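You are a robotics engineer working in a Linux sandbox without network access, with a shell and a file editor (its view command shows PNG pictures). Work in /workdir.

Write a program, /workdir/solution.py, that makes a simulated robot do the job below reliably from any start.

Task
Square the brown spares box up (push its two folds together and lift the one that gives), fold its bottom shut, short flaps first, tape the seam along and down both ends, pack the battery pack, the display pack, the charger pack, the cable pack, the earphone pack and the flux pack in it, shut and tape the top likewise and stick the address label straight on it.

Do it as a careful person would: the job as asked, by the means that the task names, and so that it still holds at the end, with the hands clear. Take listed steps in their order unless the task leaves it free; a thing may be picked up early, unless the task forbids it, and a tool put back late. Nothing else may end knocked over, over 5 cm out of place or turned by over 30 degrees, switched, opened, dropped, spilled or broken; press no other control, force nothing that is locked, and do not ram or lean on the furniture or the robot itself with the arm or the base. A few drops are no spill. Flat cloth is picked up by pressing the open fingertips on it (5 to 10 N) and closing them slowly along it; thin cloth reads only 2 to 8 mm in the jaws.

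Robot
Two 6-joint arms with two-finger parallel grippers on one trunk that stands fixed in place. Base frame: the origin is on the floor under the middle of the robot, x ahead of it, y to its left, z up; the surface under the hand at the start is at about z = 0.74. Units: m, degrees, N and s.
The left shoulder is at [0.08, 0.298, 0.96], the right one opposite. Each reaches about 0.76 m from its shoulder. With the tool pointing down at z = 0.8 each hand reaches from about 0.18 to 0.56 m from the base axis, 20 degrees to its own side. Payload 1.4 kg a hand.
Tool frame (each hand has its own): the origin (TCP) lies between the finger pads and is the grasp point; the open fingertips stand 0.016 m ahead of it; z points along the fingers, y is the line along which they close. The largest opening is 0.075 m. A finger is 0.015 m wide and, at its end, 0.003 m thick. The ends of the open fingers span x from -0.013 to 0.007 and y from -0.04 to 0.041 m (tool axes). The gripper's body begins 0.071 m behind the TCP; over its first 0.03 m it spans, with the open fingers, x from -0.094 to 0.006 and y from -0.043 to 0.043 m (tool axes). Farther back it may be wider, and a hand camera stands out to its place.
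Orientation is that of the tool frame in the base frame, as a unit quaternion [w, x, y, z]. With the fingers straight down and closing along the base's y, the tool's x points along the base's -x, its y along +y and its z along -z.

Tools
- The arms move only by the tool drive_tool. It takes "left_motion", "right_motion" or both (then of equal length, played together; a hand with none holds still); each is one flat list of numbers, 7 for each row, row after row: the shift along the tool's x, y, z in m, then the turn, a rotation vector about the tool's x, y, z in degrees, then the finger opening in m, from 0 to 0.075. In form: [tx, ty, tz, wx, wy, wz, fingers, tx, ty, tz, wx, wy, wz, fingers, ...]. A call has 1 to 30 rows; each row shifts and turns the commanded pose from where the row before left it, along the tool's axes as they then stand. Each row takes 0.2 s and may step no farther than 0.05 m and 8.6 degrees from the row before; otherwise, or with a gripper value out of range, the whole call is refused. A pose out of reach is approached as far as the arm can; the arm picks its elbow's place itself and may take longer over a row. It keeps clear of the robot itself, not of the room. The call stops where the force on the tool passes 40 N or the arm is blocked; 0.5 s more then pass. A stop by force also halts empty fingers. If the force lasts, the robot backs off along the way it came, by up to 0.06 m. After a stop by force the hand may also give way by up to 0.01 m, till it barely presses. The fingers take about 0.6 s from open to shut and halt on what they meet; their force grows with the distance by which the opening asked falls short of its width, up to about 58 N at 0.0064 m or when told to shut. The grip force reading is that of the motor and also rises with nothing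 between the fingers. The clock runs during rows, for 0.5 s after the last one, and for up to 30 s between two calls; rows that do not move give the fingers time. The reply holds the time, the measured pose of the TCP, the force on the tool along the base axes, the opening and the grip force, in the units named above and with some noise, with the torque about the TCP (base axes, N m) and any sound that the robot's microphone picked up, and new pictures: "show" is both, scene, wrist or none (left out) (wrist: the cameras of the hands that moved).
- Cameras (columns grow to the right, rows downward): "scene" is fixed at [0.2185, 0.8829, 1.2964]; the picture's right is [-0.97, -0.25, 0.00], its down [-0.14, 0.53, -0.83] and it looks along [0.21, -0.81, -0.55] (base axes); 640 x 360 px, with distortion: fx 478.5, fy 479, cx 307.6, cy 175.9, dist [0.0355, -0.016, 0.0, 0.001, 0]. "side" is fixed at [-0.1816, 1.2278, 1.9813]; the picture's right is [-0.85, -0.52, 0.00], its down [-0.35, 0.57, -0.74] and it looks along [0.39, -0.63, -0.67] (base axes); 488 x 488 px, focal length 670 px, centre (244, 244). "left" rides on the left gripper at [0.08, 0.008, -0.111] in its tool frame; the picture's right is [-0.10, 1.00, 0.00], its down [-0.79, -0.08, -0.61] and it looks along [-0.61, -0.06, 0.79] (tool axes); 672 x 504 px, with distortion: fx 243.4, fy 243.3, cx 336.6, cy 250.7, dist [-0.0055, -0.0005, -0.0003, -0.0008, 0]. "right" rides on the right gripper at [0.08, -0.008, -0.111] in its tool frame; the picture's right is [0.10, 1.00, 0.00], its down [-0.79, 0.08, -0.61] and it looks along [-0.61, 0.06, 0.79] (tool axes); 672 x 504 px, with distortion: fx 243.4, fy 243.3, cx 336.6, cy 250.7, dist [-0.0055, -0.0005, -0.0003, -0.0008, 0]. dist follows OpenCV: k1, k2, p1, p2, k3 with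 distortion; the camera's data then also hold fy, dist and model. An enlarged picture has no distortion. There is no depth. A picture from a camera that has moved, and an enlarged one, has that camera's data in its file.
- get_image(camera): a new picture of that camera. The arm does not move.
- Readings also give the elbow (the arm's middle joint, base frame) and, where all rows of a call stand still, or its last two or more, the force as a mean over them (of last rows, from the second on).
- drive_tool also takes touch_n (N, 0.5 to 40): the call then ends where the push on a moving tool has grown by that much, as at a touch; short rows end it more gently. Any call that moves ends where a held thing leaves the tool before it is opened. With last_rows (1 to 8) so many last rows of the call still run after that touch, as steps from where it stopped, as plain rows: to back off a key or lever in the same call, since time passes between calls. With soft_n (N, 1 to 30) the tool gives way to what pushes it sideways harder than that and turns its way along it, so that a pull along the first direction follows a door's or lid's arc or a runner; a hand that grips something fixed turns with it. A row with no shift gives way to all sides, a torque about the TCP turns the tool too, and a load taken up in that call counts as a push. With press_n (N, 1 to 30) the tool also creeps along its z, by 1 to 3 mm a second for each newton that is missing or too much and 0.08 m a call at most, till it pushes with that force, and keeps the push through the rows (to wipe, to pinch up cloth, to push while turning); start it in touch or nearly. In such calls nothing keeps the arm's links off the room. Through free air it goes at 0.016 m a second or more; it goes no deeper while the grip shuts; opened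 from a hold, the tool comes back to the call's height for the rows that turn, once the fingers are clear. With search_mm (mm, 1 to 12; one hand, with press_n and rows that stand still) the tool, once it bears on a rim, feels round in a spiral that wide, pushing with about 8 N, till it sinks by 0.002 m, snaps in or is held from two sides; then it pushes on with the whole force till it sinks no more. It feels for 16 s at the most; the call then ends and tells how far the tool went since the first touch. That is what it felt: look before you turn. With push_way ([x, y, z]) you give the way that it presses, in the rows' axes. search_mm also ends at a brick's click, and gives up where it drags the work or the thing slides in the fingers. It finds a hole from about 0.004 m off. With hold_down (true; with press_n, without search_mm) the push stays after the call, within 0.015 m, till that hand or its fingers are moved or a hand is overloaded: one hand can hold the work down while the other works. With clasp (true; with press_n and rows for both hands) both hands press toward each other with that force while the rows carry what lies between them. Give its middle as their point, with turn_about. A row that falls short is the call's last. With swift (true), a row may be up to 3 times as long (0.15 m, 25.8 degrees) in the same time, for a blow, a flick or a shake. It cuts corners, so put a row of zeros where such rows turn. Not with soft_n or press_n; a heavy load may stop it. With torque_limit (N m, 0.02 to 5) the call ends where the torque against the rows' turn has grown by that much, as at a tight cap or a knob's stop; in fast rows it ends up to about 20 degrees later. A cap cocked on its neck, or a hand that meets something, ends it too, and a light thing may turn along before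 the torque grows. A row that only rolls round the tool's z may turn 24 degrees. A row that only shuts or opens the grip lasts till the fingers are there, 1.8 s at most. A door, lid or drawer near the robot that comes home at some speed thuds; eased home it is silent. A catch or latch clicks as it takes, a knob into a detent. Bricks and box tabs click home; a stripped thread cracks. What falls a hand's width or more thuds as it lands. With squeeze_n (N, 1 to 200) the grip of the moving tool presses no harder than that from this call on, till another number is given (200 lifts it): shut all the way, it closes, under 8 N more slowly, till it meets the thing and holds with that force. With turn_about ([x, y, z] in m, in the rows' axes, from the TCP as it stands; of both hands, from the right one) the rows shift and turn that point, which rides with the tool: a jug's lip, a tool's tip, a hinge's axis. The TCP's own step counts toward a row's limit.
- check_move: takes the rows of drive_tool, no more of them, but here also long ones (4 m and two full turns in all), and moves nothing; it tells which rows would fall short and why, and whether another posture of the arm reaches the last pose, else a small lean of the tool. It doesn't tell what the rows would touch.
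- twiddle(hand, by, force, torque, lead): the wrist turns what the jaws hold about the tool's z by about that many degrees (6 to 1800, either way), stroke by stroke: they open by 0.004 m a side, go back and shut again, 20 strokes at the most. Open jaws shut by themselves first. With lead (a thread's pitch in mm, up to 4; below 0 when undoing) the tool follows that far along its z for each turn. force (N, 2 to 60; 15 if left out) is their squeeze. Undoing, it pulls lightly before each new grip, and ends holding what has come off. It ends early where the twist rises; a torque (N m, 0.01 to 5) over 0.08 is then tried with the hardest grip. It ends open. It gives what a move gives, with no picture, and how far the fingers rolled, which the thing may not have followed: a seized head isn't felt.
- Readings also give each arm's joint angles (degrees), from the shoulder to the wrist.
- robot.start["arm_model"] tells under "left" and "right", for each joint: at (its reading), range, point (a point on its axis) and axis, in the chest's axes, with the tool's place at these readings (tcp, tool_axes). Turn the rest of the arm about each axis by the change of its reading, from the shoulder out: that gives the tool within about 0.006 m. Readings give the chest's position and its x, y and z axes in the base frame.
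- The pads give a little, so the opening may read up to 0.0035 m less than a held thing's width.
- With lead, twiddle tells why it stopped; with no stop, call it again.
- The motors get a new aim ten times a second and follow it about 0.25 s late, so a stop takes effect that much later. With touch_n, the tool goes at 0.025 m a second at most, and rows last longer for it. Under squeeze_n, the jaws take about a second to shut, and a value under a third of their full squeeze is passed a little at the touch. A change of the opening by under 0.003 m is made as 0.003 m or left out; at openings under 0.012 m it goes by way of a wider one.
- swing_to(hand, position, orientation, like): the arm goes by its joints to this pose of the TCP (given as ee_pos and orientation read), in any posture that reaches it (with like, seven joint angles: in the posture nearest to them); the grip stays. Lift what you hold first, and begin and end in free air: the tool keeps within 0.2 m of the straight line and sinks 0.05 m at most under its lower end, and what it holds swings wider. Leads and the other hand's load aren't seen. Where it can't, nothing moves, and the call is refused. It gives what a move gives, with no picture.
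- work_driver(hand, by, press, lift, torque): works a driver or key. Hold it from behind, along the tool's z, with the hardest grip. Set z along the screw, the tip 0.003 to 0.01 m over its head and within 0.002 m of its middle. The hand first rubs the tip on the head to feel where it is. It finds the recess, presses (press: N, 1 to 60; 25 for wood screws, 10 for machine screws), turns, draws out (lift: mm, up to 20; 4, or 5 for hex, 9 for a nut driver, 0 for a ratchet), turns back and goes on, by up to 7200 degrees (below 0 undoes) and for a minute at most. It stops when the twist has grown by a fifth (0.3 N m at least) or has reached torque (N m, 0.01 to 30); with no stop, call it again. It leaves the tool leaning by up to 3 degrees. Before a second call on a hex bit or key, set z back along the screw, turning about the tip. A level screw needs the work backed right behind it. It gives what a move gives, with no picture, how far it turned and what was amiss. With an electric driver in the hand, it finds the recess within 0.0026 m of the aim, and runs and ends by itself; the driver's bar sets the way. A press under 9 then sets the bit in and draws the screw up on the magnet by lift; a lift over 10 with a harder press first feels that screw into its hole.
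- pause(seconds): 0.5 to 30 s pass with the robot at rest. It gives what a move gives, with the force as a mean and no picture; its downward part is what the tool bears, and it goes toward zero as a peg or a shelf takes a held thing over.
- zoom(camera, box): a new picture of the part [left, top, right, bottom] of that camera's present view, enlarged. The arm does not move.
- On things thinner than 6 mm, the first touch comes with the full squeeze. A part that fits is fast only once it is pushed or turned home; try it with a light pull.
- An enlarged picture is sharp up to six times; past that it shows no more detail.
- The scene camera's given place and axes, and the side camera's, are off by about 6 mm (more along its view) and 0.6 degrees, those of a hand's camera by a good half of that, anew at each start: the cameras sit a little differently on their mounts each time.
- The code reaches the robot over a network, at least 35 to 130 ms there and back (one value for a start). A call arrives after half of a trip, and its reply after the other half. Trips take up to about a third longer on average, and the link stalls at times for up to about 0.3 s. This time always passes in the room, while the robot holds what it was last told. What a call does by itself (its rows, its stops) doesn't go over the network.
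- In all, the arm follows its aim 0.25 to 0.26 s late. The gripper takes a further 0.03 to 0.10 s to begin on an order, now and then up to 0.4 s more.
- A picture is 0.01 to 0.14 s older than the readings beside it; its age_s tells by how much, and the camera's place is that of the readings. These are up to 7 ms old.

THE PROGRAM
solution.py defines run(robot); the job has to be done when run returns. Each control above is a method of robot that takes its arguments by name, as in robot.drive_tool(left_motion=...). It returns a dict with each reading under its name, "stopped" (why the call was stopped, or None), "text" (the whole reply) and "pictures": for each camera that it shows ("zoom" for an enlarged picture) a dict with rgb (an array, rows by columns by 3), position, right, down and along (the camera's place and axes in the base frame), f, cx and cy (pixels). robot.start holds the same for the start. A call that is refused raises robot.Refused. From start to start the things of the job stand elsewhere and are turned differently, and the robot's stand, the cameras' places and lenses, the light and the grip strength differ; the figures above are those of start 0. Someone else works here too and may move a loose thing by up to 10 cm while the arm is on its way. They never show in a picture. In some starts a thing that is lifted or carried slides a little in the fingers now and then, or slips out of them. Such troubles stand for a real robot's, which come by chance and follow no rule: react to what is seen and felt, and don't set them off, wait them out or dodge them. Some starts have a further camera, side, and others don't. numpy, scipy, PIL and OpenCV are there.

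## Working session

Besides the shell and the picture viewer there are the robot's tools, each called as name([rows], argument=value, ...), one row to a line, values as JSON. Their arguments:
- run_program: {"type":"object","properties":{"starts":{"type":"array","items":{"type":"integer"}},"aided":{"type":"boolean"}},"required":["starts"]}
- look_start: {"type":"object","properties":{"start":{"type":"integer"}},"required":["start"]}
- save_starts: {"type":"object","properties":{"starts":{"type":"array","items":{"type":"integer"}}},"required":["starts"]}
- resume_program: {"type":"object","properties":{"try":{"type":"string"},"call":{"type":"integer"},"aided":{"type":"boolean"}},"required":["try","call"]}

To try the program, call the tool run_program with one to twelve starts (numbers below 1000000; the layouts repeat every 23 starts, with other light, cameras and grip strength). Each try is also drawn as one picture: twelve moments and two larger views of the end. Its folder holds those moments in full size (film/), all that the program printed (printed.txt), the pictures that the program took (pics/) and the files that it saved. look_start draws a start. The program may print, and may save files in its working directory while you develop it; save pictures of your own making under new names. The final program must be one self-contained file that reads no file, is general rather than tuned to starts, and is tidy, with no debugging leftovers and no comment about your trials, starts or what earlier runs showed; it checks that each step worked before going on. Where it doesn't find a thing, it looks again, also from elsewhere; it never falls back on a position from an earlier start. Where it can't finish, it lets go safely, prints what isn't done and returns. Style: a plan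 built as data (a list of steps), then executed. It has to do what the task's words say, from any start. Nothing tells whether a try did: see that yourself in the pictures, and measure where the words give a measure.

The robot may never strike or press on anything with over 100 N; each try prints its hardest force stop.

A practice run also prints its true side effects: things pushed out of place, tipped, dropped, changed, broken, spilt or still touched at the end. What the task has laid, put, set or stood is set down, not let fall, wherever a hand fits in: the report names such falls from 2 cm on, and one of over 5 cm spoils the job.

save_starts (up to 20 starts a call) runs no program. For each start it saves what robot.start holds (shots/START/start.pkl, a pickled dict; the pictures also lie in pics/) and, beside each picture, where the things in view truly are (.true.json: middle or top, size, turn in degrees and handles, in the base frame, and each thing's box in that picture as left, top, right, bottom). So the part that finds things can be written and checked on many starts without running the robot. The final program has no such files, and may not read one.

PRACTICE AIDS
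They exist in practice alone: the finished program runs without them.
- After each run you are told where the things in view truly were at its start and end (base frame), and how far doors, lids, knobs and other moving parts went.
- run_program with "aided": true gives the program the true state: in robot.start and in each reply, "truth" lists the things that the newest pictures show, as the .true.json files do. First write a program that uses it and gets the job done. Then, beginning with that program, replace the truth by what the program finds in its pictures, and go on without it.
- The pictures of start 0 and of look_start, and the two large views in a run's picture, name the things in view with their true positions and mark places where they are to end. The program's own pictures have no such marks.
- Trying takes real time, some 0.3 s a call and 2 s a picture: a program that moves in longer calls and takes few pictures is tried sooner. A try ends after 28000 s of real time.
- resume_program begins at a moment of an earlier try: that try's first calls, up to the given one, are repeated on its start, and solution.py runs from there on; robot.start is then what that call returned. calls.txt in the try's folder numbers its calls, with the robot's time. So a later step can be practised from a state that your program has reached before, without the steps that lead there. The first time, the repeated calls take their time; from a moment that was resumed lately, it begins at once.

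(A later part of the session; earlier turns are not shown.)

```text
Not done: move the packs out of the way; square the box up; stand it bottom up; fold the short bottom flaps; lay the tape gun ready; turn the box for taping; fold the long bottom flaps; tape the bottom; turn the box over; stand it for packing; pack the battery pack; pack the display pack; pack the charger pack; pack the cable pack; pack the earphone pack; pack the flux pack; turn the box for its short flaps; fold the short top flaps; turn the box for taping; fold the long top flaps; tape the top; turn the box for the label; put the tape gun back; stick the label on; smooth the label down.

start 128: the program ran to its end; ended at 1658 s after 1091 calls; force stops 0; side effects: none; picture: runs/106_start128/film.png
truly, at the start (base frame, m): brown spares box middle [0.46, 0.155, 0.742], turned -90.0 degrees; battery pack middle [0.339, 0.511, 0.751], turned 112.0 degrees; brown spares box inside top [0.418, 0.155, 0.818], turned -90.0 degrees; display pack middle [0.388, 0.356, 0.752], turned 147.0 degrees; charger pack middle [0.68, 0.431, 0.758], turned 176.0 degrees; cable pack middle [0.633, 0.246, 0.754], turned -120.0 degrees; earphone pack middle [0.625, 0.511, 0.755], turned -71.0 degrees; flux pack middle [0.575, 0.415, 0.756], turned -140.0 degrees; address label middle [0.595, -0.347, 0.815], turned -90.0 degrees; brown spares box back bottom flap middle [0.374, 0.005, 0.751], turned to 0.0 degrees (shut 90.0, open 0.0); brown spares box back wall middle [0.46, 0.005, 0.751], turned to 178.0 degrees (shut 90.0, open 0.0); brown spares box front bottom flap middle [0.374, 0.155, 0.742], turned to 0.0 degrees (shut 90.0, open 0.0); brown spares box left bottom flap middle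 [0.378, 0.19, 0.748], turned to 0.0 degrees (shut 90.0, open 0.0); brown spares box left wall middle [0.46, 0.19, 0.748], turned to 2.0 degrees (shut 90.0, open 0.0); brown spares box back top flap middle [0.546, 0.005, 0.751], turned to 0.0 degrees (shut 90.0, open 0.0); red tape gun middle [0.483, -0.199, 0.769], turned 2.0 degrees
truly, at the end (base frame, m): brown spares box middle [0.492, 0.017, 0.79], turned -94.0 degrees; battery pack middle [0.448, -0.05, 0.758], turned -93.0 degrees; brown spares box inside top [0.415, 0.021, 0.748], turned -94.0 degrees; display pack middle [0.452, 0.019, 0.756], turned -93.0 degrees; charger pack middle [0.374, 0.029, 0.761], turned 88.0 degrees; cable pack middle [0.448, 0.021, 0.782], turned 86.0 degrees; earphone pack middle [0.364, -0.041, 0.762], turned -94.0 degrees; flux pack middle [0.363, 0.029, 0.795], turned 87.0 degrees; address label middle [0.442, 0.017, 0.84], turned -5.0 degrees; brown spares box left top flap middle [0.42, 0.094, 0.832], turned to 93.3 degrees (shut 90.0, open 0.0); brown spares box left wall middle [0.422, 0.132, 0.79], turned to 89.0 degrees (shut 90.0, open 0.0); brown spares box right top flap middle [0.41, -0.053, 0.834], turned to 90.0 degrees (shut 90.0, open 0.0); brown spares box right wall middle [0.408, -0.091, 0.79], turned to 89.0 degrees (shut 90.0, open 0.0); brown spares box back top flap middle [0.376, 0.021, 0.838], turned to 90.2 degrees (shut 90.0, open 0.0); red tape gun middle [0.485, -0.201, 0.769], turned 1.0 degrees; brown spares box back wall middle [0.338, 0.024, 0.79], turned to 91.0 degrees (shut 90.0, open 0.0)
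truly, parts that move: brown spares box back bottom flap turns from 90 (shut) to 0 (open) degrees: 0 at the start, -19.2 to 90.5 on the way, 90 at the end; brown spares box back wall turns from 90 (shut) to 0 (open) degrees: 178 at the start, 45 to 178 on the way, 91 at the end; brown spares box front bottom flap turns from 90 (shut) to 0 (open) degrees: 0 at the start, 0 to 90.4 on the way, 90 at the end; brown spares box left bottom flap turns from 90 (shut) to 0 (open) degrees: 0 at the start, 0 to 154.1 on the way, 90.2 at the end; brown spares box left wall turns from 90 (shut) to 0 (open) degrees: 2 at the start, 2 to 135 on the way, 89 at the end; brown spares box back top flap turns from 90 (shut) to 0 (open) degrees: 0 at the start, 0 to 90.4 on the way, 90.2 at the end; brown spares box right bottom flap turns from 90 (shut) to 0 (open) degrees: -0 at the start, -0 to 153.7 on the way, 89.7 at the end; brown spares box right wall turns from 90 (shut) to 0 (open) degrees: 2 at the start, 2 to 135 on the way, 89 at the end
The box is packed, taped and labelled.

start 129: the program ran to its end; ended at 144 s after 71 calls; force stops 0; side effects: none; picture: runs/106_start129/film.png
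truly, at the start (base frame, m): brown spares box middle [0.488, 0.125, 0.742], turned -71.0 degrees; battery pack middle [0.342, 0.348, 0.751], turned 138.0 degrees; brown spares box inside top [0.448, 0.111, 0.818], turned -71.0 degrees; display pack middle [0.436, 0.552, 0.752], turned -14.0 degrees; charger pack middle [0.562, 0.31, 0.758], turned 115.0 degrees; cable pack middle [0.7, 0.348, 0.754], turned -23.0 degrees; earphone pack middle [0.658, 0.217, 0.755], turned -105.0 degrees; flux pack middle [0.465, 0.403, 0.756], turned 120.0 degrees; address label middle [0.717, -0.316, 0.815], turned -119.0 degrees; brown spares box front bottom flap middle [0.406, 0.097, 0.742], turned to 0.0 degrees (shut 90.0, open 0.0); brown spares box back bottom flap middle [0.455, -0.045, 0.751], turned to 0.0 degrees (shut 90.0, open 0.0); brown spares box left bottom flap middle [0.399, 0.132, 0.748], turned to 0.0 degrees (shut 90.0, open 0.0); brown spares box right bottom flap middle [0.47, -0.077, 0.744], turned to -0.0 degrees (shut 90.0, open 0.0); brown spares box left wall middle [0.477, 0.158, 0.748], turned to 2.0 degrees (shut 90.0, open 0.0); brown spares box back wall middle [0.537, -0.017, 0.751], turned to 178.0 degrees (shut 90.0, open 0.0); red tape gun middle [0.487, -0.201, 0.769], turned 0.0 degrees
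truly, at the end (base frame, m): brown spares box middle [0.488, 0.125, 0.742], turned -71.0 degrees; battery pack middle [0.342, 0.348, 0.751], turned 138.0 degrees; brown spares box inside top [0.448, 0.111, 0.818], turned -71.0 degrees; display pack middle [0.436, 0.552, 0.752], turned -14.0 degrees; charger pack middle [0.562, 0.31, 0.758], turned 115.0 degrees; cable pack middle [0.7, 0.348, 0.754], turned -23.0 degrees; earphone pack middle [0.658, 0.217, 0.755], turned -105.0 degrees; flux pack middle [0.465, 0.403, 0.756], turned 120.0 degrees; address label middle [0.717, -0.316, 0.815], turned -119.0 degrees; brown spares box left bottom flap middle [0.399, 0.132, 0.748], turned to 0.0 degrees (shut 90.0, open 0.0); red tape gun middle [0.487, -0.201, 0.769], turned 0.0 degrees; brown spares box left wall middle [0.477, 0.158, 0.748], turned to 2.0 degrees (shut 90.0, open 0.0); brown spares box front bottom flap middle [0.406, 0.097, 0.742], turned to 0.0 degrees (shut 90.0, open 0.0); brown spares box right bottom flap middle [0.47, -0.077, 0.744], turned to -0.0 degrees (shut 90.0, open 0.0); brown spares box back bottom flap middle [0.455, -0.045, 0.751], turned to 0.0 degrees (shut 90.0, open 0.0); brown spares box left top flap middle [0.555, 0.185, 0.748], turned to 0.0 degrees (shut 90.0, open 0.0)
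truly, parts that move: brown spares box front bottom flap turns from 90 (shut) to 0 (open) degrees: 0 at the start, 0 to 0 on the way, 0 at the end; brown spares box back bottom flap turns from 90 (shut) to 0 (open) degrees: 0 at the start, 0 to 0 on the way, 0 at the end; brown spares box left bottom flap turns from 90 (shut) to 0 (open) degrees: 0 at the start, 0 to 0 on the way, 0 at the end; brown spares box right bottom flap turns from 90 (shut) to 0 (open) degrees: -0 at the start, -0 to -0 on the way, -0 at the end; brown spares box left wall turns from 90 (shut) to 0 (open) degrees: 2 at the start, 2 to 2 on the way, 2 at the end; brown spares box back wall turns from 90 (shut) to 0 (open) degrees: 178 at the start, 178 to 178 on the way, 178 at the end; brown spares box left top flap turns from 90 (shut) to 0 (open) degrees: 0 at the start, 0 to 0 on the way, 0 at the end; brown spares box front top flap turns from 90 (shut) to 0 (open) degrees: 0 at the start, 0 to 0 on the way, 0 at the end
Could not find the other things: the tape gun, the label or a pack was not found.
Not done: find the other things; move the packs out of the way; square the box up; stand it bottom up; fold the short bottom flaps; lay the tape gun ready; turn the box for taping; fold the long bottom flaps; tape the bottom; turn the box over; stand it for packing; pack the battery pack; pack the display pack; pack the charger pack; pack the cable pack; pack the earphone pack; pack the flux pack; turn the box for its short flaps; fold the short top flaps; turn the box for taping; fold the long top flaps; tape the top; turn the box for the label; put the tape gun back; stick the label on; smooth the label down.

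start 130: the program ran to its end; ended at 1820 s after 1169 calls; force stops 0; side effects: none; picture: runs/106_start130/film.png
truly, at the start (base frame, m): brown spares box middle [0.291, 0.045, 0.742], turned -82.0 degrees; battery pack middle [0.225, 0.256, 0.751], turned 152.0 degrees; brown spares box inside top [0.25, 0.039, 0.818], turned -82.0 degrees; display pack middle [0.292, 0.354, 0.752], turned -86.0 degrees; charger pack middle [0.503, 0.237, 0.758], turned 2.0 degrees; cable pack middle [0.375, 0.263, 0.754], turned -150.0 degrees; earphone pack middle [0.554, 0.403, 0.755], turned -114.0 degrees; flux pack middle [0.473, 0.057, 0.756], turned -135.0 degrees; address label middle [0.622, -0.381, 0.815], turned -114.0 degrees; brown spares box back wall middle [0.313, -0.104, 0.751], turned to 178.0 degrees (shut 90.0, open 0.0); brown spares box back bottom flap middle [0.227, -0.116, 0.751], turned to 0.0 degrees (shut 90.0, open 0.0); brown spares box front bottom flap middle [0.206, 0.032, 0.742], turned to 0.0 degrees (shut 90.0, open 0.0); brown spares box back top flap middle [0.398, -0.091, 0.751], turned to 0.0 degrees (shut 90.0, open 0.0); brown spares box left wall middle [0.286, 0.08, 0.748], turned to 2.0 degrees (shut 90.0, open 0.0); brown spares box left bottom flap middle [0.205, 0.068, 0.748], turned to 0.0 degrees (shut 90.0, open 0.0); brown spares box front top flap middle [0.377, 0.057, 0.742], turned to 0.0 degrees (shut 90.0, open 0.0)
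truly, at the end (base frame, m): brown spares box middle [0.484, 0.009, 0.79], turned -96.0 degrees; battery pack middle [0.438, -0.061, 0.758], turned -96.0 degrees; brown spares box inside top [0.407, 0.017, 0.748], turned -96.0 degrees; display pack middle [0.445, 0.01, 0.756], turned 85.0 degrees; charger pack middle [0.364, 0.026, 0.761], turned 84.0 degrees; cable pack middle [0.439, 0.015, 0.782], turned 83.0 degrees; earphone pack middle [0.355, -0.046, 0.762], turned -97.0 degrees; flux pack middle [0.355, 0.026, 0.795], turned 84.0 degrees; address label middle [0.433, 0.013, 0.84], turned -7.0 degrees; red tape gun middle [0.376, -0.306, 0.769], turned 24.0 degrees; brown spares box left top flap middle [0.415, 0.089, 0.832], turned to 93.1 degrees (shut 90.0, open 0.0); brown spares box left wall middle [0.418, 0.127, 0.79], turned to 89.0 degrees (shut 90.0, open 0.0); brown spares box right top flap middle [0.399, -0.058, 0.834], turned to 90.0 degrees (shut 90.0, open 0.0); brown spares box right wall middle [0.396, -0.096, 0.79], turned to 89.0 degrees (shut 90.0, open 0.0); brown spares box back top flap middle [0.368, 0.018, 0.838], turned to 90.2 degrees (shut 90.0, open 0.0); brown spares box back wall middle [0.33, 0.022, 0.79], turned to 91.0 degrees (shut 90.0, open 0.0)
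truly, parts that move: brown spares box back wall turns from 90 (shut) to 0 (open) degrees: 178 at the start, 45 to 178 on the way, 91 at the end; brown spares box back bottom flap turns from 90 (shut) to 0 (open) degrees: 0 at the start, -17.5 to 90.5 on the way, 90 at the end; brown spares box front bottom flap turns from 90 (shut) to 0 (open) degrees: 0 at the start, 0 to 90.4 on the way, 90 at the end; brown spares box back top flap turns from 90 (shut) to 0 (open) degrees: 0 at the start, -0.9 to 90.4 on the way, 90.2 at the end; brown spares box left wall turns from 90 (shut) to 0 (open) degrees: 2 at the start, 2 to 135 on the way, 89 at the end; brown spares box left bottom flap turns from 90 (shut) to 0 (open) degrees: 0 at the start, 0 to 154.6 on the way, 90.4 at the end; brown spares box front top flap turns from 90 (shut) to 0 (open) degrees: 0 at the start, -0.3 to 90.5 on the way, 90.3 at the end; brown spares box left top flap turns from 90 (shut) to 0 (open) degrees: 0 at the start, 0 to 153.7 on the way, 93.1 at the end
The box is packed, taped and labelled.

start 131: the program ran to its end; ended at 1658 s after 1087 calls; force stops 0; side effects: none; picture: runs/106_start131/film.png
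truly, at the start (base frame, m): brown spares box middle [0.34, 0.038, 0.742], turned -90.0 degrees; battery pack middle [0.419, 0.266, 0.751], turned -164.0 degrees; brown spares box inside top [0.298, 0.038, 0.818], turned -90.0 degrees; display pack middle [0.363, 0.381, 0.752], turned -40.0 degrees; charger pack middle [0.622, 0.207, 0.758], turned -156.0 degrees; cable pack middle [0.57, 0.334, 0.754], turned -157.0 degrees; earphone pack middle [0.513, 0.203, 0.755], turned 99.0 degrees; flux pack middle [0.326, 0.277, 0.756], turned -9.0 degrees; address label middle [0.569, -0.453, 0.815], turned -94.0 degrees; brown spares box back bottom flap middle [0.255, -0.113, 0.751], turned to 0.0 degrees (shut 90.0, open 0.0); brown spares box front bottom flap middle [0.253, 0.037, 0.742], turned to 0.0 degrees (shut 90.0, open 0.0); brown spares box back wall middle [0.341, -0.112, 0.751], turned to 178.0 degrees (shut 90.0, open 0.0); brown spares box left bottom flap middle [0.257, 0.073, 0.748], turned to 0.0 degrees (shut 90.0, open 0.0); brown spares box left wall middle [0.339, 0.073, 0.748], turned to 2.0 degrees (shut 90.0, open 0.0); brown spares box back top flap middle [0.427, -0.111, 0.751], turned to 0.0 degrees (shut 90.0, open 0.0); brown spares box front top flap middle [0.426, 0.039, 0.742], turned to 0.0 degrees (shut 90.0, open 0.0)
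truly, at the end (base frame, m): brown spares box middle [0.474, 0.01, 0.79], turned -96.0 degrees; battery pack middle [0.429, -0.056, 0.758], turned 83.0 degrees; display pack middle [0.435, 0.013, 0.756], turned 85.0 degrees; charger pack middle [0.354, 0.027, 0.761], turned -97.0 degrees; cable pack middle [0.427, 0.016, 0.781], turned -96.0 degrees; earphone pack middle [0.344, -0.044, 0.762], turned 83.0 degrees; flux pack middle [0.345, 0.029, 0.795], turned -6.0 degrees; address label middle [0.42, 0.016, 0.84], turned -3.0 degrees; brown spares box left top flap middle [0.406, 0.091, 0.832], turned to 93.5 degrees (shut 90.0, open 0.0); brown spares box left wall middle [0.41, 0.129, 0.79], turned to 89.0 degrees (shut 90.0, open 0.0); brown spares box right top flap middle [0.389, -0.056, 0.834], turned to 90.0 degrees (shut 90.0, open 0.0); brown spares box right wall middle [0.386, -0.094, 0.79], turned to 89.0 degrees (shut 90.0, open 0.0); red tape gun middle [0.447, -0.311, 0.769], turned -1.0 degrees; brown spares box back top flap middle [0.359, 0.02, 0.838], turned to 90.2 degrees (shut 90.0, open 0.0); brown spares box back wall middle [0.321, 0.024, 0.79], turned to 91.0 degrees (shut 90.0, open 0.0); brown spares box left bottom flap middle [0.406, 0.091, 0.746], turned to 90.6 degrees (shut 90.0, open 0.0)
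truly, parts that move: brown spares box back bottom flap turns from 90 (shut) to 0 (open) degrees: 0 at the start, -18 to 90.5 on the way, 90 at the end; brown spares box front bottom flap turns from 90 (shut) to 0 (open) degrees: 0 at the start, -1.9 to 90.4 on the way, 90 at the end; brown spares box back wall turns from 90 (shut) to 0 (open) degrees: 178 at the start, 45 to 178 on the way, 91 at the end; brown spares box left bottom flap turns from 90 (shut) to 0 (open) degrees: 0 at the start, 0 to 154.7 on the way, 90.6 at the end; brown spares box left wall turns from 90 (shut) to 0 (open) degrees: 2 at the start, 2 to 135 on the way, 89 at the end; brown spares box back top flap turns from 90 (shut) to 0 (open) degrees: 0 at the start, -0.9 to 90.5 on the way, 90.2 at the end; brown spares box front top flap turns from 90 (shut) to 0 (open) degrees: 0 at the start, -0.3 to 90.5 on the way, 90.3 at the end; brown spares box left top flap turns from 90 (shut) to 0 (open) degrees: 0 at the start, 0 to 154.2 on the way, 93.5 at the end
The box is packed, taped and labelled.

start 132: the program ran to its end; ended at 1737 s after 1123 calls; force stops 0; side effects: none; picture: runs/106_start132/film.png
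truly, at the start (base frame, m): brown spares box middle [0.321, 0.142, 0.742], turned -90.0 degrees; battery pack middle [0.205, 0.386, 0.751], turned 101.0 degrees; brown spares box inside top [0.279, 0.142, 0.818], turned -90.0 degrees; display pack middle [0.535, 0.414, 0.752], turned -12.0 degrees; charger pack middle [0.33, 0.335, 0.758], turned -167.0 degrees; cable pack middle [0.312, 0.49, 0.754], turned -54.0 degrees; earphone pack middle [0.505, 0.163, 0.755], turned -76.0 degrees; flux pack middle [0.496, 0.296, 0.756], turned -151.0 degrees; address label middle [0.473, -0.356, 0.815], turned -89.0 degrees; brown spares box back bottom flap middle [0.234, -0.008, 0.751], turned to 0.0 degrees (shut 90.0, open 0.0); brown spares box back wall middle [0.32, -0.008, 0.751], turned to 178.0 degrees (shut 90.0, open 0.0); brown spares box front bottom flap middle [0.234, 0.142, 0.742], turned to 0.0 degrees (shut 90.0, open 0.0); brown spares box left bottom flap middle [0.238, 0.177, 0.748], turned to 0.0 degrees (shut 90.0, open 0.0); brown spares box back top flap middle [0.407, -0.009, 0.751], turned to 0.0 degrees (shut 90.0, open 0.0); brown spares box left wall middle [0.321, 0.177, 0.748], turned to 2.0 degrees (shut 90.0, open 0.0); brown spares box front top flap middle [0.407, 0.141, 0.742], turned to 0.0 degrees (shut 90.0, open 0.0)
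truly, at the end (base frame, m): brown spares box middle [0.48, 0.01, 0.79], turned -95.0 degrees; battery pack middle [0.436, -0.055, 0.758], turned -95.0 degrees; brown spares box inside top [0.404, 0.017, 0.748], turned -95.0 degrees; display pack middle [0.442, 0.015, 0.756], turned -95.0 degrees; charger pack middle [0.362, 0.03, 0.761], turned -95.0 degrees; cable pack middle [0.438, 0.017, 0.782], turned 86.0 degrees; earphone pack middle [0.356, -0.047, 0.762], turned -97.0 degrees; flux pack middle [0.357, 0.025, 0.795], turned -94.0 degrees; address label middle [0.431, 0.011, 0.84], turned -6.0 degrees; red tape gun middle [0.368, -0.202, 0.769], turned 1.0 degrees; brown spares box left top flap middle [0.41, 0.089, 0.832], turned to 93.6 degrees (shut 90.0, open 0.0); brown spares box left wall middle [0.413, 0.127, 0.79], turned to 88.9 degrees (shut 90.0, open 0.0); brown spares box right top flap middle [0.397, -0.058, 0.834], turned to 90.0 degrees (shut 90.0, open 0.0); brown spares box right wall middle [0.394, -0.096, 0.79], turned to 88.9 degrees (shut 90.0, open 0.0); label feeder middle [0.499, -0.355, 0.777], turned -89.0 degrees; brown spares box back top flap middle [0.365, 0.017, 0.838], turned to 90.3 degrees (shut 90.0, open 0.0)
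truly, parts that move: brown spares box back bottom flap turns from 90 (shut) to 0 (open) degrees: 0 at the start, -18.4 to 90.5 on the way, 90 at the end; brown spares box back wall turns from 90 (shut) to 0 (open) degrees: 178 at the start, 45 to 178 on the way, 91.1 at the end; brown spares box front bottom flap turns from 90 (shut) to 0 (open) degrees: 0 at the start, -0.4 to 90.4 on the way, 90 at the end; brown spares box left bottom flap turns from 90 (shut) to 0 (open) degrees: 0 at the start, 0 to 155 on the way, 90.6 at the end; brown spares box back top flap turns from 90 (shut) to 0 (open) degrees: 0 at the start, -0.9 to 90.5 on the way, 90.3 at the end; brown spares box left wall turns from 90 (shut) to 0 (open) degrees: 2 at the start, 2 to 135 on the way, 88.9 at the end; brown spares box front top flap turns from 90 (shut) to 0 (open) degrees: 0 at the start, -0.1 to 90.5 on the way, 90.3 at the end; brown spares box left top flap turns from 90 (shut) to 0 (open) degrees: 0 at the start, 0 to 154.4 on the way, 93.6 at the end
The box is packed, taped and labelled.

start 133: the program ran to its end; ended at 1689 s after 1132 calls; force stops 0; side effects: none; picture: runs/106_start133/film.png
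truly, at the start (base frame, m): brown spares box middle [0.331, 0.179, 0.742], turned -78.0 degrees; battery pack middle [0.613, 0.398, 0.751], turned 153.0 degrees; brown spares box inside top [0.29, 0.17, 0.818], turned -78.0 degrees; display pack middle [0.381, 0.57, 0.752], turned 115.0 degrees; charger pack middle [0.61, 0.12, 0.758], turned 86.0 degrees; cable pack middle [0.426, 0.386, 0.754], turned 50.0 degrees; earphone pack middle [0.519, 0.471, 0.755], turned 93.0 degrees; flux pack middle [0.537, 0.207, 0.756], turned 111.0 degrees; address label middle [0.548, -0.346, 0.815], turned -91.0 degrees; brown spares box back bottom flap middle [0.279, 0.014, 0.751], turned to 0.0 degrees (shut 90.0, open 0.0); brown spares box back wall middle [0.363, 0.033, 0.751], turned to 178.0 degrees (shut 90.0, open 0.0); brown spares box front bottom flap middle [0.247, 0.161, 0.742], turned to 0.0 degrees (shut 90.0, open 0.0); brown spares box left bottom flap middle [0.243, 0.196, 0.748], turned to 0.0 degrees (shut 90.0, open 0.0); brown spares box back top flap middle [0.448, 0.052, 0.751], turned to 0.0 degrees (shut 90.0, open 0.0); brown spares box left wall middle [0.323, 0.214, 0.748], turned to 2.0 degrees (shut 90.0, open 0.0); brown spares box left top flap middle [0.404, 0.232, 0.748], turned to 0.0 degrees (shut 90.0, open 0.0)
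truly, at the end (base frame, m): brown spares box middle [0.485, 0.017, 0.79], turned -93.0 degrees; battery pack middle [0.443, -0.051, 0.758], turned -93.0 degrees; brown spares box inside top [0.408, 0.022, 0.748], turned -93.0 degrees; display pack middle [0.446, 0.018, 0.756], turned -93.0 degrees; charger pack middle [0.368, 0.032, 0.761], turned 86.0 degrees; cable pack middle [0.441, 0.022, 0.781], turned -92.0 degrees; earphone pack middle [0.359, -0.042, 0.762], turned 85.0 degrees; flux pack middle [0.359, 0.032, 0.795], turned 176.0 degrees; address label middle [0.434, 0.02, 0.84], turned -5.0 degrees; brown spares box left top flap middle [0.413, 0.094, 0.832], turned to 93.2 degrees (shut 90.0, open 0.0); red tape gun middle [0.406, -0.183, 0.769], turned 3.0 degrees; brown spares box left wall middle [0.415, 0.132, 0.79], turned to 89.1 degrees (shut 90.0, open 0.0); brown spares box right top flap middle [0.404, -0.053, 0.834], turned to 90.0 degrees (shut 90.0, open 0.0); brown spares box right wall middle [0.402, -0.091, 0.79], turned to 89.1 degrees (shut 90.0, open 0.0); brown spares box back top flap middle [0.37, 0.021, 0.838], turned to 90.3 degrees (shut 90.0, open 0.0); brown spares box back wall middle [0.332, 0.024, 0.79], turned to 90.9 degrees (shut 90.0, open 0.0)
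truly, parts that move: brown spares box back bottom flap turns from 90 (shut) to 0 (open) degrees: 0 at the start, -18.1 to 90.5 on the way, 90 at the end; brown spares box back wall turns from 90 (shut) to 0 (open) degrees: 178 at the start, 45 to 178 on the way, 90.9 at the end; brown spares box front bottom flap turns from 90 (shut) to 0 (open) degrees: 0 at the start, -1.3 to 90.4 on the way, 90 at the end; brown spares box left bottom flap turns from 90 (shut) to 0 (open) degrees: 0 at the start, 0 to 154.4 on the way, 90.4 at the end; brown spares box back top flap turns from 90 (shut) to 0 (open) degrees: 0 at the start, -1 to 90.5 on the way, 90.3 at the end; brown spares box left wall turns from 90 (shut) to 0 (open) degrees: 2 at the start, 2 to 135 on the way, 89.1 at the end; brown spares box left top flap turns from 90 (shut) to 0 (open) degrees: 0 at the start, 0 to 153.8 on the way, 93.2 at the end; brown spares box right bottom flap turns from 90 (shut) to 0 (open) degrees: -0 at the start, -0 to 153.3 on the way, 89.8 at the end
The box is packed, taped and labelled.

start 134: the program ran to its end; ended at 1648 s after 1103 calls; force stops 0; side effects: none; picture: runs/106_start134/film.png
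truly, at the start (base frame, m): brown spares box middle [0.457, 0.088, 0.742], turned -102.0 degrees; battery pack middle [0.352, 0.382, 0.751], turned 25.0 degrees; brown spares box inside top [0.416, 0.097, 0.818], turned -102.0 degrees; display pack middle [0.696, 0.367, 0.752], turned -104.0 degrees; charger pack middle [0.586, 0.338, 0.758], turned -12.0 degrees; cable pack middle [0.678, 0.253, 0.754], turned -96.0 degrees; earphone pack middle [0.453, 0.357, 0.755], turned 148.0 degrees; flux pack middle [0.476, 0.267, 0.756], turned 133.0 degrees; address label middle [0.623, -0.401, 0.815], turned -93.0 degrees; brown spares box back bottom flap middle [0.34, -0.039, 0.751], turned to 0.0 degrees (shut 90.0, open 0.0); brown spares box back wall middle [0.425, -0.058, 0.751], turned to 178.0 degrees (shut 90.0, open 0.0); brown spares box left bottom flap middle [0.384, 0.14, 0.748], turned to 0.0 degrees (shut 90.0, open 0.0); brown spares box front bottom flap middle [0.372, 0.107, 0.742], turned to 0.0 degrees (shut 90.0, open 0.0); brown spares box left wall middle [0.464, 0.123, 0.748], turned to 2.0 degrees (shut 90.0, open 0.0); brown spares box back top flap middle [0.509, -0.077, 0.751], turned to 0.0 degrees (shut 90.0, open 0.0); brown spares box left top flap middle [0.545, 0.105, 0.748], turned to 0.0 degrees (shut 90.0, open 0.0)
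truly, at the end (base frame, m): brown spares box middle [0.483, 0.012, 0.79], turned -94.0 degrees; battery pack middle [0.44, -0.053, 0.758], turned -94.0 degrees; brown spares box inside top [0.407, 0.017, 0.748], turned -94.0 degrees; display pack middle [0.445, 0.015, 0.756], turned 86.0 degrees; charger pack middle [0.367, 0.027, 0.761], turned -94.0 degrees; cable pack middle [0.441, 0.017, 0.782], turned 86.0 degrees; earphone pack middle [0.357, -0.045, 0.762], turned 84.0 degrees; flux pack middle [0.357, 0.027, 0.795], turned -95.0 degrees; address label middle [0.432, 0.01, 0.84], turned -4.0 degrees; brown spares box left top flap middle [0.412, 0.09, 0.832], turned to 93.0 degrees (shut 90.0, open 0.0); brown spares box left wall middle [0.414, 0.128, 0.79], turned to 89.0 degrees (shut 90.0, open 0.0); brown spares box right wall middle [0.399, -0.095, 0.79], turned to 89.0 degrees (shut 90.0, open 0.0); brown spares box right top flap middle [0.401, -0.057, 0.834], turned to 90.0 degrees (shut 90.0, open 0.0); brown spares box back top flap middle [0.368, 0.018, 0.838], turned to 90.3 degrees (shut 90.0, open 0.0); brown spares box back wall middle [0.33, 0.02, 0.79], turned to 91.0 degrees (shut 90.0, open 0.0); brown spares box left bottom flap middle [0.412, 0.09, 0.746], turned to 90.4 degrees (shut 90.0, open 0.0)
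truly, parts that move: brown spares box back bottom flap turns from 90 (shut) to 0 (open) degrees: 0 at the start, -17.5 to 90.5 on the way, 90 at the end; brown spares box back wall turns from 90 (shut) to 0 (open) degrees: 178 at the start, 45 to 178 on the way, 91 at the end; brown spares box left bottom flap turns from 90 (shut) to 0 (open) degrees: 0 at the start, 0 to 154.3 on the way, 90.4 at the end; brown spares box front bottom flap turns from 90 (shut) to 0 (open) degrees: 0 at the start, 0 to 90.4 on the way, 90 at the end; brown spares box left wall turns from 90 (shut) to 0 (open) degrees: 2 at the start, 2 to 135 on the way, 89 at the end; brown spares box back top flap turns from 90 (shut) to 0 (open) degrees: 0 at the start, -1.1 to 90.4 on the way, 90.3 at the end; brown spares box left top flap turns from 90 (shut) to 0 (open) degrees: 0 at the start, 0 to 153.5 on the way, 93 at the end; brown spares box right bottom flap turns from 90 (shut) to 0 (open) degrees: -0 at the start, -0 to 153.3 on the way, 89.8 at the end
The box is packed, taped and labelled.

start 135: the program ran to its end; ended at 1690 s after 1124 calls; force stops 0; side effects: none; picture: runs/106_start135/film.png
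truly, at the start (base frame, m): battery pack middle [0.302, 0.26, 0.751], turned -49.0 degrees; brown spares box inside top [0.263, 0.035, 0.818], turned -11.0 degrees; display pack middle [0.232, 0.398, 0.752], turned 173.0 degrees; charger pack middle [0.42, 0.289, 0.758], turned -93.0 degrees; cable pack middle [0.604, 0.397, 0.754], turned -44.0 degrees; earphone pack middle [0.308, 0.47, 0.755], turned -89.0 degrees; flux pack middle [0.375, 0.364, 0.756], turned 156.0 degrees; address label middle [0.313, -0.404, 0.815], turned -88.0 degrees; brown spares box left bottom flap middle [0.221, 0.002, 0.748], turned to 0.0 degrees (shut 90.0, open 0.0); brown spares box front bottom flap middle [0.255, -0.009, 0.742], turned to 0.0 degrees (shut 90.0, open 0.0); brown spares box left wall middle [0.237, 0.083, 0.748], turned to 2.0 degrees (shut 90.0, open 0.0); brown spares box back bottom flap middle [0.402, -0.037, 0.751], turned to 0.0 degrees (shut 90.0, open 0.0); brown spares box back wall middle [0.418, 0.048, 0.751], turned to 178.0 degrees (shut 90.0, open 0.0); brown spares box left top flap middle [0.252, 0.164, 0.748], turned to 0.0 degrees (shut 90.0, open 0.0); brown spares box front top flap middle [0.287, 0.161, 0.742], turned to 0.0 degrees (shut 90.0, open 0.0); brown spares box back top flap middle [0.435, 0.133, 0.751], turned to 0.0 degrees (shut 90.0, open 0.0)
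truly, at the end (base frame, m): brown spares box middle [0.464, 0.09, 0.79], turned -51.0 degrees; battery pack middle [0.478, 0.012, 0.758], turned 128.0 degrees; brown spares box inside top [0.404, 0.042, 0.748], turned -51.0 degrees; display pack middle [0.434, 0.064, 0.756], turned -50.0 degrees; charger pack middle [0.367, 0.019, 0.761], turned -51.0 degrees; cable pack middle [0.429, 0.065, 0.782], turned 129.0 degrees; earphone pack middle [0.411, -0.037, 0.762], turned -52.0 degrees; flux pack middle [0.362, 0.015, 0.795], turned -142.0 degrees; address label middle [0.427, 0.053, 0.84], turned 38.0 degrees; label feeder middle [0.339, -0.403, 0.777], turned -88.0 degrees; brown spares box left top flap middle [0.359, 0.098, 0.832], turned to 93.3 degrees (shut 90.0, open 0.0); brown spares box left wall middle [0.334, 0.127, 0.79], turned to 89.0 degrees (shut 90.0, open 0.0); red tape gun middle [0.394, -0.23, 0.769], turned -7.0 degrees; brown spares box front top flap middle [0.434, 0.066, 0.838], turned to 90.3 degrees (shut 90.0, open 0.0); brown spares box left bottom flap middle [0.359, 0.098, 0.746], turned to 90.5 degrees (shut 90.0, open 0.0); brown spares box back top flap middle [0.376, 0.015, 0.838], turned to 90.3 degrees (shut 90.0, open 0.0)
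truly, parts that move: brown spares box left bottom flap turns from 90 (shut) to 0 (open) degrees: 0 at the start, 0 to 154.5 on the way, 90.5 at the end; brown spares box front bottom flap turns from 90 (shut) to 0 (open) degrees: 0 at the start, -1.5 to 90.4 on the way, 90 at the end; brown spares box left wall turns from 90 (shut) to 0 (open) degrees: 2 at the start, 2 to 135 on the way, 89 at the end; brown spares box back bottom flap turns from 90 (shut) to 0 (open) degrees: 0 at the start, -16.8 to 90.4 on the way, 90 at the end; brown spares box back wall turns from 90 (shut) to 0 (open) degrees: 178 at the start, 45 to 178 on the way, 91 at the end; brown spares box left top flap turns from 90 (shut) to 0 (open) degrees: 0 at the start, 0 to 153.8 on the way, 93.3 at the end; brown spares box front top flap turns from 90 (shut) to 0 (open) degrees: 0 at the start, -0.3 to 90.5 on the way, 90.3 at the end; brown spares box back top flap turns from 90 (shut) to 0 (open) degrees: 0 at the start, -1.1 to 90.5 on the way, 90.3 at the end
The box is packed, taped and labelled.

start 136: the program ran to its end; ended at 1740 s after 1120 calls; force stops 0; side effects: none; picture: runs/106_start136/film.png
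truly, at the start (base frame, m): brown spares box middle [0.392, 0.034, 0.742], turned -55.0 degrees; battery pack middle [0.307, 0.253, 0.751], turned -109.0 degrees; brown spares box inside top [0.358, 0.009, 0.818], turned -55.0 degrees; display pack middle [0.303, 0.37, 0.752], turned 80.0 degrees; charger pack middle [0.578, 0.062, 0.758], turned 112.0 degrees; cable pack middle [0.626, 0.32, 0.754], turned -119.0 degrees; earphone pack middle [0.59, 0.165, 0.755], turned -59.0 degrees; flux pack middle [0.535, 0.281, 0.756], turned 99.0 degrees; address label middle [0.67, -0.432, 0.815], turned -58.0 degrees; brown spares box left bottom flap middle [0.305, 0.015, 0.748], turned to 0.0 degrees (shut 90.0, open 0.0); brown spares box front bottom flap middle [0.322, -0.016, 0.742], turned to 0.0 degrees (shut 90.0, open 0.0); brown spares box left wall middle [0.372, 0.062, 0.748], turned to 2.0 degrees (shut 90.0, open 0.0); brown spares box back bottom flap middle [0.408, -0.139, 0.751], turned to 0.0 degrees (shut 90.0, open 0.0); brown spares box left top flap middle [0.44, 0.11, 0.748], turned to 0.0 degrees (shut 90.0, open 0.0); brown spares box front top flap middle [0.463, 0.083, 0.742], turned to 0.0 degrees (shut 90.0, open 0.0); brown spares box back wall middle [0.479, -0.089, 0.751], turned to 178.0 degrees (shut 90.0, open 0.0)
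truly, at the end (base frame, m): brown spares box middle [0.477, 0.011, 0.79], turned -94.0 degrees; battery pack middle [0.433, -0.054, 0.758], turned 84.0 degrees; brown spares box inside top [0.4, 0.017, 0.748], turned -94.0 degrees; display pack middle [0.439, 0.013, 0.756], turned -94.0 degrees; charger pack middle [0.362, 0.027, 0.761], turned 86.0 degrees; cable pack middle [0.434, 0.018, 0.782], turned 85.0 degrees; earphone pack middle [0.349, -0.045, 0.762], turned -96.0 degrees; flux pack middle [0.351, 0.028, 0.795], turned 176.0 degrees; address label middle [0.423, 0.015, 0.84], turned -4.0 degrees; brown spares box left top flap middle [0.406, 0.089, 0.832], turned to 93.4 degrees (shut 90.0, open 0.0); brown spares box left wall middle [0.409, 0.127, 0.79], turned to 89.0 degrees (shut 90.0, open 0.0); red tape gun middle [0.419, -0.347, 0.769], turned -13.0 degrees; brown spares box right top flap middle [0.394, -0.058, 0.834], turned to 90.0 degrees (shut 90.0, open 0.0); brown spares box right wall middle [0.391, -0.096, 0.79], turned to 89.0 degrees (shut 90.0, open 0.0); brown spares box back top flap middle [0.361, 0.017, 0.838], turned to 90.2 degrees (shut 90.0, open 0.0); brown spares box back wall middle [0.323, 0.02, 0.79], turned to 91.0 degrees (shut 90.0, open 0.0)
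truly, parts that move: brown spares box left bottom flap turns from 90 (shut) to 0 (open) degrees: 0 at the start, 0 to 154.7 on the way, 90.6 at the end; brown spares box front bottom flap turns from 90 (shut) to 0 (open) degrees: 0 at the start, -2.3 to 90.4 on the way, 90 at the end; brown spares box left wall turns from 90 (shut) to 0 (open) degrees: 2 at the start, 2 to 135 on the way, 89 at the end; brown spares box back bottom flap turns from 90 (shut) to 0 (open) degrees: 0 at the start, -18.9 to 90.5 on the way, 90 at the end; brown spares box left top flap turns from 90 (shut) to 0 (open) degrees: 0 at the start, 0 to 154 on the way, 93.4 at the end; brown spares box front top flap turns from 90 (shut) to 0 (open) degrees: 0 at the start, -0.5 to 90.5 on the way, 90.3 at the end; brown spares box back wall turns from 90 (shut) to 0 (open) degrees: 178 at the start, 45 to 178 on the way, 91 at the end; brown spares box back top flap turns from 90 (shut) to 0 (open) degrees: 0 at the start, -0.9 to 90.4 on the way, 90.2 at the end
The box is packed, taped and labelled.
```

```bash
cd /workdir && ls prog runs | head -80 && for s in 121 127 129; do echo "=== $s"; tail -n 25 runs/106_start$s/log.txt | cut -c1-200; done
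```

```text
prog:
a_arm.py
b_see.py
c_job.py
d_packs.py
dev.py
e_square.py
f_flaps.py
g_gun.py
h_tape.py
i_pack.py
j_label.py
z_plan.py

runs:
003_start19
004_start12
005_start12
006_start12
007_start12
008_start12
009_start12
010_start16
011_start0
011_start13
012_start16
013_start16
014_start16
015_start16
016_start16
017_start13
018_start13
019_start12
020_start12
021_start12
021_start16
022_start12
023_start12
024_start12
025_start12
026_start12
027_start12
028_start12
029_start12
030_start12
031_start12
032_start12
033_start12
034_start12
035_start12
036_start12
037_start12
038_start12
039_start12
040_start12
041_start12
042_start12
043_start12
044_start12
045_start12
046_start12
047_start12
048_start12
049_start12
050_start12
051_start12
052_start12
053_start12
054_start12
055_start12
056_start12
057_start12
058_start12
058_start20
058_start7
059_start20
059_start3
060_start0
060_start1
060_start10
=== 121
[1087] find white [0.708 -0.512 -50] 0.03702 [0.708 -0.512 -50] 0 0
[1087] find white [0.448 -0.5 -50] 0.01588 [0.4496 -0.4986 -51.34] 0.00641 1
[1087] find white [0.536 -0.472 -40] 0.009587 [0.5363 -0.4673 -40.73] 0.02424 4
[1087] find white [0.644 -0.276 -130] 0.008575 [0.6439 -0.2666 -123.4] 0.05357 9
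[1091] find white [0.708 -0.508 -110] 0.09909 [0.71 -0.5087 -110] 0.09023 12
[1091] find white [0.464 -0.372 -130] 0.09756 [0.4605 -0.3767 -128.3] 0.06502 21
[1091] find white [0.428 -0.504 -100] 0.08598 [0.428 -0.504 -100] 0 0
[1091] find white [0.56 -0.516 -60] 0.03688 [0.5598 -0.5156 -60.65] 0.004386 1
[1091] find white [0.652 -0.276 -130] 0.01402 [0.6451 -0.2682 -123.3] 0.01521 4
[1095] find white [0.704 -0.508 -110] 0.1029 [0.7073 -0.5092 -110.8] 0.09043 17
[1095] find white [0.392 -0.496 -90] 0.07833 [0.392 -0.496 -90] 0 0
[1095] find white [0.464 -0.388 -180] 0.06771 [0.4672 -0.3963 -181.5] 0.04082 18
[1095] find white [0.516 -0.492 -90] 0.04701 [0.516 -0.492 -90] 0 0
[1095] find white [0.712 -0.312 -90] 0.02212 [0.712 -0.312 -90] 0 0
[1099] find white [0.692 -0.512 -60] 0.1164 [0.6888 -0.5162 -57.47] 0.1053 26
[1099] find white [0.248 -0.504 -90] 0.104 [0.248 -0.504 -90] 0 0
[1099] find white [0.372 -0.5 -90] 0.08112 [0.372 -0.5 -90] 0 0
[1099] find white [0.496 -0.496 -90] 0.0785 [0.4961 -0.4989 -87.04] 0.004415 2
[1099] find white [0.224 -0.392 -180] 0.0644 [0.2273 -0.3903 -188.8] 0.0458 18
[1103] find white [0.248 -0.504 -90] 0.08988 [0.248 -0.504 -90] 0 0
[1103] find white [0.696 -0.512 -60] 0.08793 [0.6945 -0.5139 -56.74] 0.09709 30
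[1103] find white [0.464 -0.5 -80] 0.08103 [0.4639 -0.4992 -80.69] 0.003175 2
[1103] find white [0.344 -0.5 -90] 0.06001 [0.344 -0.5 -90] 0 0
[1103] find white [0.224 -0.392 -180] 0.05497 [0.2273 -0.3903 -188.8] 0.0458 18
[1103] TROUBLE it is not where it was
=== 127
[93] find purple [0.1 -0.7 165] 0 [0.1 -0.7 165] 0 0
[93] find purple [0.1 -0.7 165] 0 [0.1 -0.7 165] 0 0
[93] find purple [0.1 -0.7 165] 0 [0.1 -0.7 165] 0 0
[93] find purple [0.1 -0.7 165] 0 [0.1 -0.7 165] 0 0
[98] find purple [0.1 -0.7 165] 0 [0.1 -0.7 165] 0 0
[98] find purple [0.1 -0.7 165] 0 [0.1 -0.7 165] 0 0
[98] find purple [0.1 -0.7 165] 0 [0.1 -0.7 165] 0 0
[98] find purple [0.1 -0.7 165] 0 [0.1 -0.7 165] 0 0
[98] find purple [0.1 -0.7 165] 0 [0.1 -0.7 165] 0 0
[102] find purple [0.1 -0.7 165] 0 [0.1 -0.7 165] 0 0
[102] find purple [0.1 -0.7 165] 0 [0.1 -0.7 165] 0 0
[102] find purple [0.1 -0.7 165] 0 [0.1 -0.7 165] 0 0
[102] find purple [0.1 -0.7 165] 0 [0.1 -0.7 165] 0 0
[102] find purple [0.1 -0.7 165] 0 [0.1 -0.7 165] 0 0
[106] find purple [0.1 -0.7 165] 0 [0.1 -0.7 165] 0 0
[106] find purple [0.1 -0.7 165] 0 [0.1 -0.7 165] 0 0
[106] find purple [0.1 -0.7 165] 0 [0.1 -0.7 165] 0 0
[106] find purple [0.1 -0.7 165] 0 [0.1 -0.7 165] 0 0
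[106] find purple [0.1 -0.7 165] 0 [0.1 -0.7 165] 0 0
[110] find purple [0.1 -0.7 165] 0 [0.1 -0.7 165] 0 0
[110] find purple [0.1 -0.7 165] 0 [0.1 -0.7 165] 0 0
[110] find purple [0.1 -0.7 165] 0 [0.1 -0.7 165] 0 0
[110] find purple [0.1 -0.7 165] 0 [0.1 -0.7 165] 0 0
[110] find purple [0.1 -0.7 165] 0 [0.1 -0.7 165] 0 0
[110] TROUBLE it is not where it was
=== 129
[57] find blue [0.34 0.344 135] 0.8095 [0.3417 0.3446 138] 0.9755 239
[57] find black [0.436 0.548 165] 0.6383 [0.4377 0.5487 166] 0.987 227
[57] find white [0.56 0.304 135] 0.3661 [0.5583 0.2951 113.9] 0.2824 48
[57] find white [0.752 0.564 0] 0.3616 [0.7571 0.567 90.41] 0.2129 33
[57] find white [0.356 0.356 45] 0.2116 [0.3465 0.3391 138.2] 0.2222 42
[57] find white [0.432 0.54 150] 0.1949 [0.4325 0.5416 149.7] 0.1842 35
[57] find white [0.744 -0.14 90] 0.1611 [0.744 -0.1339 93.51] 0.004292 1
[57] find orange [0.7 0.344 150] 0.5215 [0.6997 0.3426 156.3] 0.9802 247
[57] find green [0.656 0.212 75] 0.7967 [0.6569 0.212 74.68] 0.9754 277
[57] find purple [0.468 0.4 120] 0.8088 [0.466 0.3986 120] 0.9669 146
[57] survey 0.28 -0.444 [0.4806 -0.2052 -0.7934] [0.7136 -0.3227 -119.6] {'battery': array([  0.3417,   0.3446, 137.9617]), 'display': array([  0.4377,   0.5487, 166.0438]), 'charger': None, 'cable': 
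[66] find scarlet [0.48 -0.204 -4] 0.7234 [0.4809 -0.2051 -0.7438] 0.922 709
[66] find white [0.716 -0.324 -120] 0.8885 [0.7137 -0.3226 -119.6] 0.966 341
[66] find blue [0.34 0.344 135] 0.7857 [0.3415 0.3445 137.8] 0.9244 379
[66] find black [0.436 0.544 165] 0.6242 [0.4375 0.5486 166] 0.9704 328
[66] find white [0.752 0.56 0] 0.3606 [0.7629 0.5639 0.628] 0.199 40
[66] find white [0.56 0.304 135] 0.3553 [0.5527 0.3172 210.9] 0.3059 78
[66] find white [0.356 0.356 45] 0.2028 [0.3673 0.3679 138.2] 0.1235 41
[66] find white [0.432 0.536 150] 0.1972 [0.4321 0.5372 152.8] 0.1957 54
[66] find white [0.744 -0.14 90] 0.1563 [0.7438 -0.136 87.14] 0.00274 1
[66] find orange [0.696 0.34 150] 0.4967 [0.6998 0.3422 156.2] 0.9354 333
[66] find green [0.656 0.212 75] 0.8084 [0.6573 0.2116 74.74] 0.9724 423
[66] find purple [0.464 0.4 120] 0.8169 [0.466 0.3984 120.2] 0.9639 240
[66] survey 0.28 -0.444 [0.4809 -0.2051 -0.7438] [0.7137 -0.3226 -119.6] {'battery': array([  0.3415,   0.3445, 137.846 ]), 'display': array([  0.4375,   0.5486, 166.0098]), 'charger': None, 'cable': 
[66] TROUBLE the tape gun, the label or a pack was not found
```

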